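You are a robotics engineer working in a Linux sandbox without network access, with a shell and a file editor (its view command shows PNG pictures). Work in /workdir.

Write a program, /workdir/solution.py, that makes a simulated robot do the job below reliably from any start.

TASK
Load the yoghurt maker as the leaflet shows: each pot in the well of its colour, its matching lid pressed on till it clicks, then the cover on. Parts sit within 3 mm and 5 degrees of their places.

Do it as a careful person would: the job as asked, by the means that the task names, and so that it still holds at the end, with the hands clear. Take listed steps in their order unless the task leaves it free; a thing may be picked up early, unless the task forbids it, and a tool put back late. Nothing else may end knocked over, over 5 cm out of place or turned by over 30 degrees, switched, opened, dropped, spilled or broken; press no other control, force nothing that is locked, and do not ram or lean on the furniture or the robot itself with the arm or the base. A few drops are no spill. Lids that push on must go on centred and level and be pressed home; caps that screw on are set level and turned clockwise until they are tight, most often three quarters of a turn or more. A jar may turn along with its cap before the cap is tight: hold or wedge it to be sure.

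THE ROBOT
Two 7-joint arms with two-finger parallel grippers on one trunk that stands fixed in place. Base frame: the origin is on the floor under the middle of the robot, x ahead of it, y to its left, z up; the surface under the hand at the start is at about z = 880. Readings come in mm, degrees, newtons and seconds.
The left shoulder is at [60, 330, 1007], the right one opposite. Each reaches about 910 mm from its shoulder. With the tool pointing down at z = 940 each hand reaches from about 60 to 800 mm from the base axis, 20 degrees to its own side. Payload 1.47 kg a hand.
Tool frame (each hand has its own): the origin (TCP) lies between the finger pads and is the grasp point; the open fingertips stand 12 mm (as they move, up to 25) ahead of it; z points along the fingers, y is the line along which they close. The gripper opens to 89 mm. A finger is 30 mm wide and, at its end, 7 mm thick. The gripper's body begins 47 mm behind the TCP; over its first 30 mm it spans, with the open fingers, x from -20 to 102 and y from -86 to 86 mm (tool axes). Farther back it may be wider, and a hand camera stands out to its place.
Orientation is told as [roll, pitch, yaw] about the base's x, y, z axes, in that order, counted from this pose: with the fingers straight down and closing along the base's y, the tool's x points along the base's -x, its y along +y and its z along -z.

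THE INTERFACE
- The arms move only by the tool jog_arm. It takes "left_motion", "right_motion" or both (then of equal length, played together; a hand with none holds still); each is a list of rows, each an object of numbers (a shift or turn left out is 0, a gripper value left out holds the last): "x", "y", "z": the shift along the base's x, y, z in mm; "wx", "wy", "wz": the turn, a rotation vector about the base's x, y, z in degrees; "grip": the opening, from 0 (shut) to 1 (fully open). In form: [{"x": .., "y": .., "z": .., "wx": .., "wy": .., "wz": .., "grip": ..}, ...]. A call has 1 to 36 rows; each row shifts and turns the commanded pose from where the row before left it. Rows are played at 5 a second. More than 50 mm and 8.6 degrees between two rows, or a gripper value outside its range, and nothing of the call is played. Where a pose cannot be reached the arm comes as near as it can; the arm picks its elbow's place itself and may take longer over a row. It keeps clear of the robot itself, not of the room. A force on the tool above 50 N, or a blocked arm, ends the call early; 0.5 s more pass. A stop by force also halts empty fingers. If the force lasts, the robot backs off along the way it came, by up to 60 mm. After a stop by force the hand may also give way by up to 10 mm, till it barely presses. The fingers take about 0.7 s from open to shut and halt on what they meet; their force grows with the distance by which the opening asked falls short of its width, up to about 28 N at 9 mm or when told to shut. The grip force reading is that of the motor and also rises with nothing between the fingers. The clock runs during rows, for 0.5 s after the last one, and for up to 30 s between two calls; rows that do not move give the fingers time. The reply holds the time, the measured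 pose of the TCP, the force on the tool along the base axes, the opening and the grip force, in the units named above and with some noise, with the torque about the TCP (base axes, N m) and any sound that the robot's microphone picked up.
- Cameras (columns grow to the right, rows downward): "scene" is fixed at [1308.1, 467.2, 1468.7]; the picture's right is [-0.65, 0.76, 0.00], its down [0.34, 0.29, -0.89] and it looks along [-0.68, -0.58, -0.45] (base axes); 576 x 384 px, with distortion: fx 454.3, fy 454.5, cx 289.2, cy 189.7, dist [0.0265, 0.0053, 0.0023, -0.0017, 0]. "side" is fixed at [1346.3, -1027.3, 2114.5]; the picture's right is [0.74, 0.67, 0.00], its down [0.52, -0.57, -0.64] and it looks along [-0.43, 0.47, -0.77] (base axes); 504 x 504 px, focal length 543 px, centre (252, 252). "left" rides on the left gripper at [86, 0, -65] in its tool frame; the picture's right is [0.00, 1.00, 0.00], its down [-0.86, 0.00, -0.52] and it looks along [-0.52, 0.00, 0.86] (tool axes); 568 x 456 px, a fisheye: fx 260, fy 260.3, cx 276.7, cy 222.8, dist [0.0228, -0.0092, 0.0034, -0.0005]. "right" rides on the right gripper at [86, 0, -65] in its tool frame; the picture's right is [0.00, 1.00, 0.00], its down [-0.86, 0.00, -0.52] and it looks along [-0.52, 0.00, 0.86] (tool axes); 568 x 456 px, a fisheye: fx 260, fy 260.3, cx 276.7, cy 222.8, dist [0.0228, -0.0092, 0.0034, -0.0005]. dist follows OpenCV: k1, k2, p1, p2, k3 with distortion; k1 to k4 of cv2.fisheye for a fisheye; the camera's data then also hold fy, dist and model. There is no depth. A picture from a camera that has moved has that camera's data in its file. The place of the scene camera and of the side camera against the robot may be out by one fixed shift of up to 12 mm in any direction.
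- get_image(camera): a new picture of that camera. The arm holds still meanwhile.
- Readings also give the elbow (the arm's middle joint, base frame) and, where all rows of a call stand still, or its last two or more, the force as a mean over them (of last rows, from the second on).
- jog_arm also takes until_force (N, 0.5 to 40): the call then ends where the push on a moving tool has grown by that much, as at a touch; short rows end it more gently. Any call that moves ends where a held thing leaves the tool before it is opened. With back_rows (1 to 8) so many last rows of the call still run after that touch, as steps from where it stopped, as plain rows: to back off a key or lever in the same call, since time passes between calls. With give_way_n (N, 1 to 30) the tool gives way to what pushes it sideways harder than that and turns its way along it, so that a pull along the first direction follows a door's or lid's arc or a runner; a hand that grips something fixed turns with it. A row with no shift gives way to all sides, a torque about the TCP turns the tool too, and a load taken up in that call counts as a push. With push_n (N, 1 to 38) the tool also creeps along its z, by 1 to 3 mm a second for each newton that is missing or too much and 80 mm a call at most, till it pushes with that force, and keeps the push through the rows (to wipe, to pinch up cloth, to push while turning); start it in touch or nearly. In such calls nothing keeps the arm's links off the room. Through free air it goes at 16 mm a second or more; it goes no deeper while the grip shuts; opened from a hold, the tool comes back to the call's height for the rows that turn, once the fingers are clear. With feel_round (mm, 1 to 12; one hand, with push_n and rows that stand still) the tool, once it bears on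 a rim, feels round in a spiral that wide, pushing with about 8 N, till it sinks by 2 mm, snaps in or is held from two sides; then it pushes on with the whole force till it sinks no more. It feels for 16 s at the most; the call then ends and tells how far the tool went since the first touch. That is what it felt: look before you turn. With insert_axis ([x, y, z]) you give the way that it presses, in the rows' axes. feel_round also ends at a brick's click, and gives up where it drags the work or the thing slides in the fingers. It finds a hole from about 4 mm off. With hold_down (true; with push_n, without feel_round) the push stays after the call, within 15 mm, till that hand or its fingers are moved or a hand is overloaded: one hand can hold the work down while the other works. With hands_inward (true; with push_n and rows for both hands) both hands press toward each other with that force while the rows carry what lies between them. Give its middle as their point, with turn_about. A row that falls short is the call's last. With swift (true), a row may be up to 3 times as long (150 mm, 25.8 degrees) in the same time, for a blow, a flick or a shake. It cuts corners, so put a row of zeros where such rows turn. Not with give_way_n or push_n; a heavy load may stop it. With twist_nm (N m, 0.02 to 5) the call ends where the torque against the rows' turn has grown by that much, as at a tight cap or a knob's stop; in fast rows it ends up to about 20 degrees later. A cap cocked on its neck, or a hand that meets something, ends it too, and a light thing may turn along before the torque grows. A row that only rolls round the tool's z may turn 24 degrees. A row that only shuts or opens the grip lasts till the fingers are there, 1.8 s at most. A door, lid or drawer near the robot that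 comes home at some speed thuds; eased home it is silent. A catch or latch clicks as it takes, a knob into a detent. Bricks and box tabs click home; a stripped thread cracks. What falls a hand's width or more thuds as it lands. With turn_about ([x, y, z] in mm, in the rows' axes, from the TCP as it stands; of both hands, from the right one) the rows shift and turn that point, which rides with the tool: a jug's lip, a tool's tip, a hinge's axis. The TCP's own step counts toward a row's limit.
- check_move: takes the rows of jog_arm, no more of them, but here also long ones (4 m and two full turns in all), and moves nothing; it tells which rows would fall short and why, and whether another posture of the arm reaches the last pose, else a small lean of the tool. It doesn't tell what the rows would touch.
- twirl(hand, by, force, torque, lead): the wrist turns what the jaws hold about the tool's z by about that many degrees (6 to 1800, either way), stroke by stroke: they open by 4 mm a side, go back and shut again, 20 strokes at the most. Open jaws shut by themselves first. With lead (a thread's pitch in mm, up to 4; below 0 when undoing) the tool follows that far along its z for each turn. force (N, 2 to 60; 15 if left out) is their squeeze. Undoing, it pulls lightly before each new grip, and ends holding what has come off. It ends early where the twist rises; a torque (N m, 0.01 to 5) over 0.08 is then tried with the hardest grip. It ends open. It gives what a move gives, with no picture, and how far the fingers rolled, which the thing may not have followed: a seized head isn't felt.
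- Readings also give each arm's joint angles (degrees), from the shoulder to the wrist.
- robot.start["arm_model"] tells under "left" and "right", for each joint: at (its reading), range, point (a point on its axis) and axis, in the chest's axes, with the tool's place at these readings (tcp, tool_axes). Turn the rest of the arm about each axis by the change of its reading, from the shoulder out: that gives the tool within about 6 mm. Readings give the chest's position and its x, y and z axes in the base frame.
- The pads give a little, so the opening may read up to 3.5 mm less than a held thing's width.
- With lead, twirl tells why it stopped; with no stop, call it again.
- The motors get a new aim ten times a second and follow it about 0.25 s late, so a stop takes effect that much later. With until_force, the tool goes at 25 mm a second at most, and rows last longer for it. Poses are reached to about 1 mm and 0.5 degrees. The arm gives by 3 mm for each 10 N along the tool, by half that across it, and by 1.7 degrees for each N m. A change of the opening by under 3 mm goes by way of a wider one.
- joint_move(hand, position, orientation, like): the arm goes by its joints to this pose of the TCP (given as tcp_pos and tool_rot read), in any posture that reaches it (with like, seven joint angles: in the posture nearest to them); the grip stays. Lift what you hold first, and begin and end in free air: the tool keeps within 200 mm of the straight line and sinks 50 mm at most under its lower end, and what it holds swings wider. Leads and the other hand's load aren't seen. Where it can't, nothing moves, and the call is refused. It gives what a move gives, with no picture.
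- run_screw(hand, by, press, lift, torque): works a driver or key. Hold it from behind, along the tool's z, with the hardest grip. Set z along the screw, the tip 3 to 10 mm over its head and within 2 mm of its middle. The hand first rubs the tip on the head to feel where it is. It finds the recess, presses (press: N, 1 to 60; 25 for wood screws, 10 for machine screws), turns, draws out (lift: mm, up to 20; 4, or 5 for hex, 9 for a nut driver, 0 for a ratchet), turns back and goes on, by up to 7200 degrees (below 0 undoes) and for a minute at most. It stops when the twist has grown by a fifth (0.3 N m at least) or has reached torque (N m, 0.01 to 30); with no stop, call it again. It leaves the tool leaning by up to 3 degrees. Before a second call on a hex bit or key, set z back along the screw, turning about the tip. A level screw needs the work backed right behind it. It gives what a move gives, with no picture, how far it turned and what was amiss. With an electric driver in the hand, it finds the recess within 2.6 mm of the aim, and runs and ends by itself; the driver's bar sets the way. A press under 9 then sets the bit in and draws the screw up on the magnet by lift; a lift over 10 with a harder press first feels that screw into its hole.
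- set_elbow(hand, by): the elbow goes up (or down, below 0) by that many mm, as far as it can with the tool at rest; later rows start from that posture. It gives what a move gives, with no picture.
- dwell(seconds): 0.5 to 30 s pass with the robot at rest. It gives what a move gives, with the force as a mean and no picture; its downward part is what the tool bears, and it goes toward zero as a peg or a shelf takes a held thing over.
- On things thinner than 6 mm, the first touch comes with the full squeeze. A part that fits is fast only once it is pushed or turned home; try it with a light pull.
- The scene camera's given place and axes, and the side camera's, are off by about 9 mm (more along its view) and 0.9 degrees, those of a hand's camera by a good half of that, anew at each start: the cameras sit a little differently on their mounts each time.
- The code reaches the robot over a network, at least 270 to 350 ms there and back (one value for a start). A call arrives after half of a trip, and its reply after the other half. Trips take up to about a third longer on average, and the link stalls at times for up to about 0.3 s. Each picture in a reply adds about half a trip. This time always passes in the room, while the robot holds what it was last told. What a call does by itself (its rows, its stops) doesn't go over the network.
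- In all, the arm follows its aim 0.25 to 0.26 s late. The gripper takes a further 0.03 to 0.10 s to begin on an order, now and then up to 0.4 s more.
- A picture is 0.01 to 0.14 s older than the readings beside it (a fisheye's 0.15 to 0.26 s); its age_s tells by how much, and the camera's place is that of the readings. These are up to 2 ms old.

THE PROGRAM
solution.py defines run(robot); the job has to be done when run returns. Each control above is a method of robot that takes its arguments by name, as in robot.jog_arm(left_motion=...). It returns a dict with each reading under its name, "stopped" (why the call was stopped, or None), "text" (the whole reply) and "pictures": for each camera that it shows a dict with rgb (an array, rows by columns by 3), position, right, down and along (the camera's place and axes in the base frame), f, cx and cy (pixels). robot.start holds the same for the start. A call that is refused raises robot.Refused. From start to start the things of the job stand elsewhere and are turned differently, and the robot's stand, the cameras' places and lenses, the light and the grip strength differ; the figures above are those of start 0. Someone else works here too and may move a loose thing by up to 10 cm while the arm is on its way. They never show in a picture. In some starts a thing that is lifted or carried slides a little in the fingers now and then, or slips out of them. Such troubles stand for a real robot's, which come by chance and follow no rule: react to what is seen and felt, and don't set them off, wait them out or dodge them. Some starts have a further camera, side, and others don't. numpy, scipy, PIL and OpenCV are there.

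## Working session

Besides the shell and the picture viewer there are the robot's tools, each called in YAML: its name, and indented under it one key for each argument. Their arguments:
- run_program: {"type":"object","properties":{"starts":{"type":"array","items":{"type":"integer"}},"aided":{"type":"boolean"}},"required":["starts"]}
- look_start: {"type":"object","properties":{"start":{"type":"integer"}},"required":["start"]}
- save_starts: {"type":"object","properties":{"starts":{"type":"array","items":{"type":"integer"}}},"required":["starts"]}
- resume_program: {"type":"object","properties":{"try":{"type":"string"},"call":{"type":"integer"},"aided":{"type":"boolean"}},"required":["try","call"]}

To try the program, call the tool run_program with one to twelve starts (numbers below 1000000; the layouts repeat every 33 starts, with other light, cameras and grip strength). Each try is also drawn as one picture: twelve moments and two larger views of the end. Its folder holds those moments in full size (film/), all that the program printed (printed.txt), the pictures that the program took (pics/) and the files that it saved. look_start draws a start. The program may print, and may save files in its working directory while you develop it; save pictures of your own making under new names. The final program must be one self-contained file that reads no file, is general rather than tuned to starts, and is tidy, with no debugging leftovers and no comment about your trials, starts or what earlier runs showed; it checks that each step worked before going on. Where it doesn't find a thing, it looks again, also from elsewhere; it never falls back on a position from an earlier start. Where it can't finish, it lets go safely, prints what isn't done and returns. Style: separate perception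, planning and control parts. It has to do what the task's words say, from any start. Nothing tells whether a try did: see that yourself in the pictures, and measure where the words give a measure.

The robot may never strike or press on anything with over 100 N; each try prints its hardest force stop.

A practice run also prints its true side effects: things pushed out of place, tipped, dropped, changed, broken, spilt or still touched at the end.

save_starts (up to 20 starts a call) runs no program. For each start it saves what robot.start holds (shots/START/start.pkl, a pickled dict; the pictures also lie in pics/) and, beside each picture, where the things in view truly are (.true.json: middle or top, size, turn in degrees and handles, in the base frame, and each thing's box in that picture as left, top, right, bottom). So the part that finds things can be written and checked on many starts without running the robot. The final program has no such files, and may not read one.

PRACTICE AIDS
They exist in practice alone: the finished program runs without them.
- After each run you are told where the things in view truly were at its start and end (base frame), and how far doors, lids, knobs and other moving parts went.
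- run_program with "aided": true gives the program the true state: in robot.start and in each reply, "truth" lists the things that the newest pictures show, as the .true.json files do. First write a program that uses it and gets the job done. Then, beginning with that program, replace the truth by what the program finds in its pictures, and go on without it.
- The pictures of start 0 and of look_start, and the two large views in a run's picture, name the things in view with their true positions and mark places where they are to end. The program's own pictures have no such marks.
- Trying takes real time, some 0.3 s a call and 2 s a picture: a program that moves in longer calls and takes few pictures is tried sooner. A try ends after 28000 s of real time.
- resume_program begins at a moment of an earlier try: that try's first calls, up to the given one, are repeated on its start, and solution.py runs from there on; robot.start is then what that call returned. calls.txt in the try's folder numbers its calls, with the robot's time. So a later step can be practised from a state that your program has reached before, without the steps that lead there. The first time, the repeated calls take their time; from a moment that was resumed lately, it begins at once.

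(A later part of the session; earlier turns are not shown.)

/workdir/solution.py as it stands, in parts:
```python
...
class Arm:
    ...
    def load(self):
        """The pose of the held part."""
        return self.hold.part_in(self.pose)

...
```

View /workdir/v/a.png

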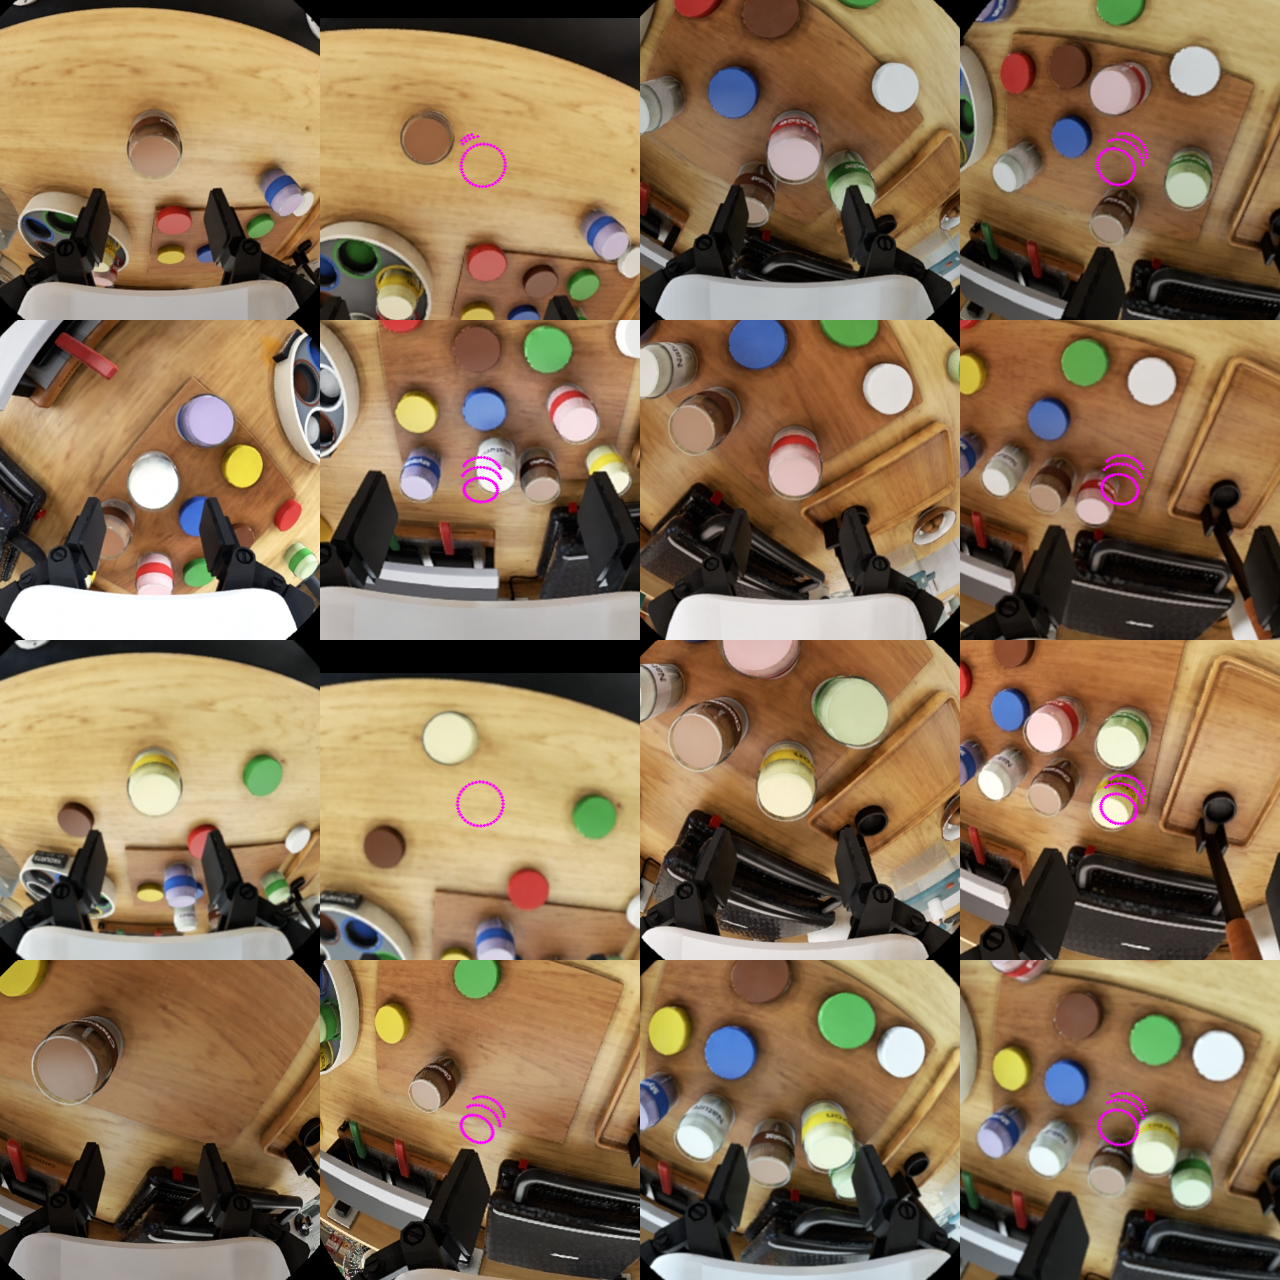

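```bash
cd /workdir; python3 - <<'EOF'
import glob,json,numpy as np
fs=sorted((f for f in glob.glob('/workdir/runs/030_start130/pics/*.json') if '/000_' not in f),key=lambda f:int(f.split('/')[-1].split('_')[0]))
calls=[l.split() for l in open('/workdir/runs/030_start130/calls.txt')]
pics=[i for i,c in enumerate(calls) if c[-1]=='get_image']
for j,f in enumerate(fs):
    p=json.load(open(f))['position']
    if j>16 and p[2]>1220: print(*[' '.join(c) for c in calls[pics[j-1]:pics[j]+1]],sep='\n'); break
EOF
tail -12 solution.py; grep -c -E "_Rec|_FAULTS|pickle" solution.py
```

```text
43 91.6 s get_image
44 94.7 s jog_arm
45 96.5 s jog_arm
46 99.8 s jog_arm
47 100.1 s get_image
        part.clicked = arm.clicked
        return part.clicked


def run(robot):
    job = Job(robot)
    try:
        job.run()
    except (GiveUp, Trouble) as reason:
        print(f"Stopped: {reason}.")
    finally:
        job.wind_up()
0
```

```bash
cd /workdir && cmp solution.py keep/final_029.py && echo same && python3 -m py_compile solution.py && wc -l solution.py && grep -n -E "open\(|truth|pickle|imwrite|np\.load|np\.save" solution.py | head
```

```text
same
1687 solution.py
```

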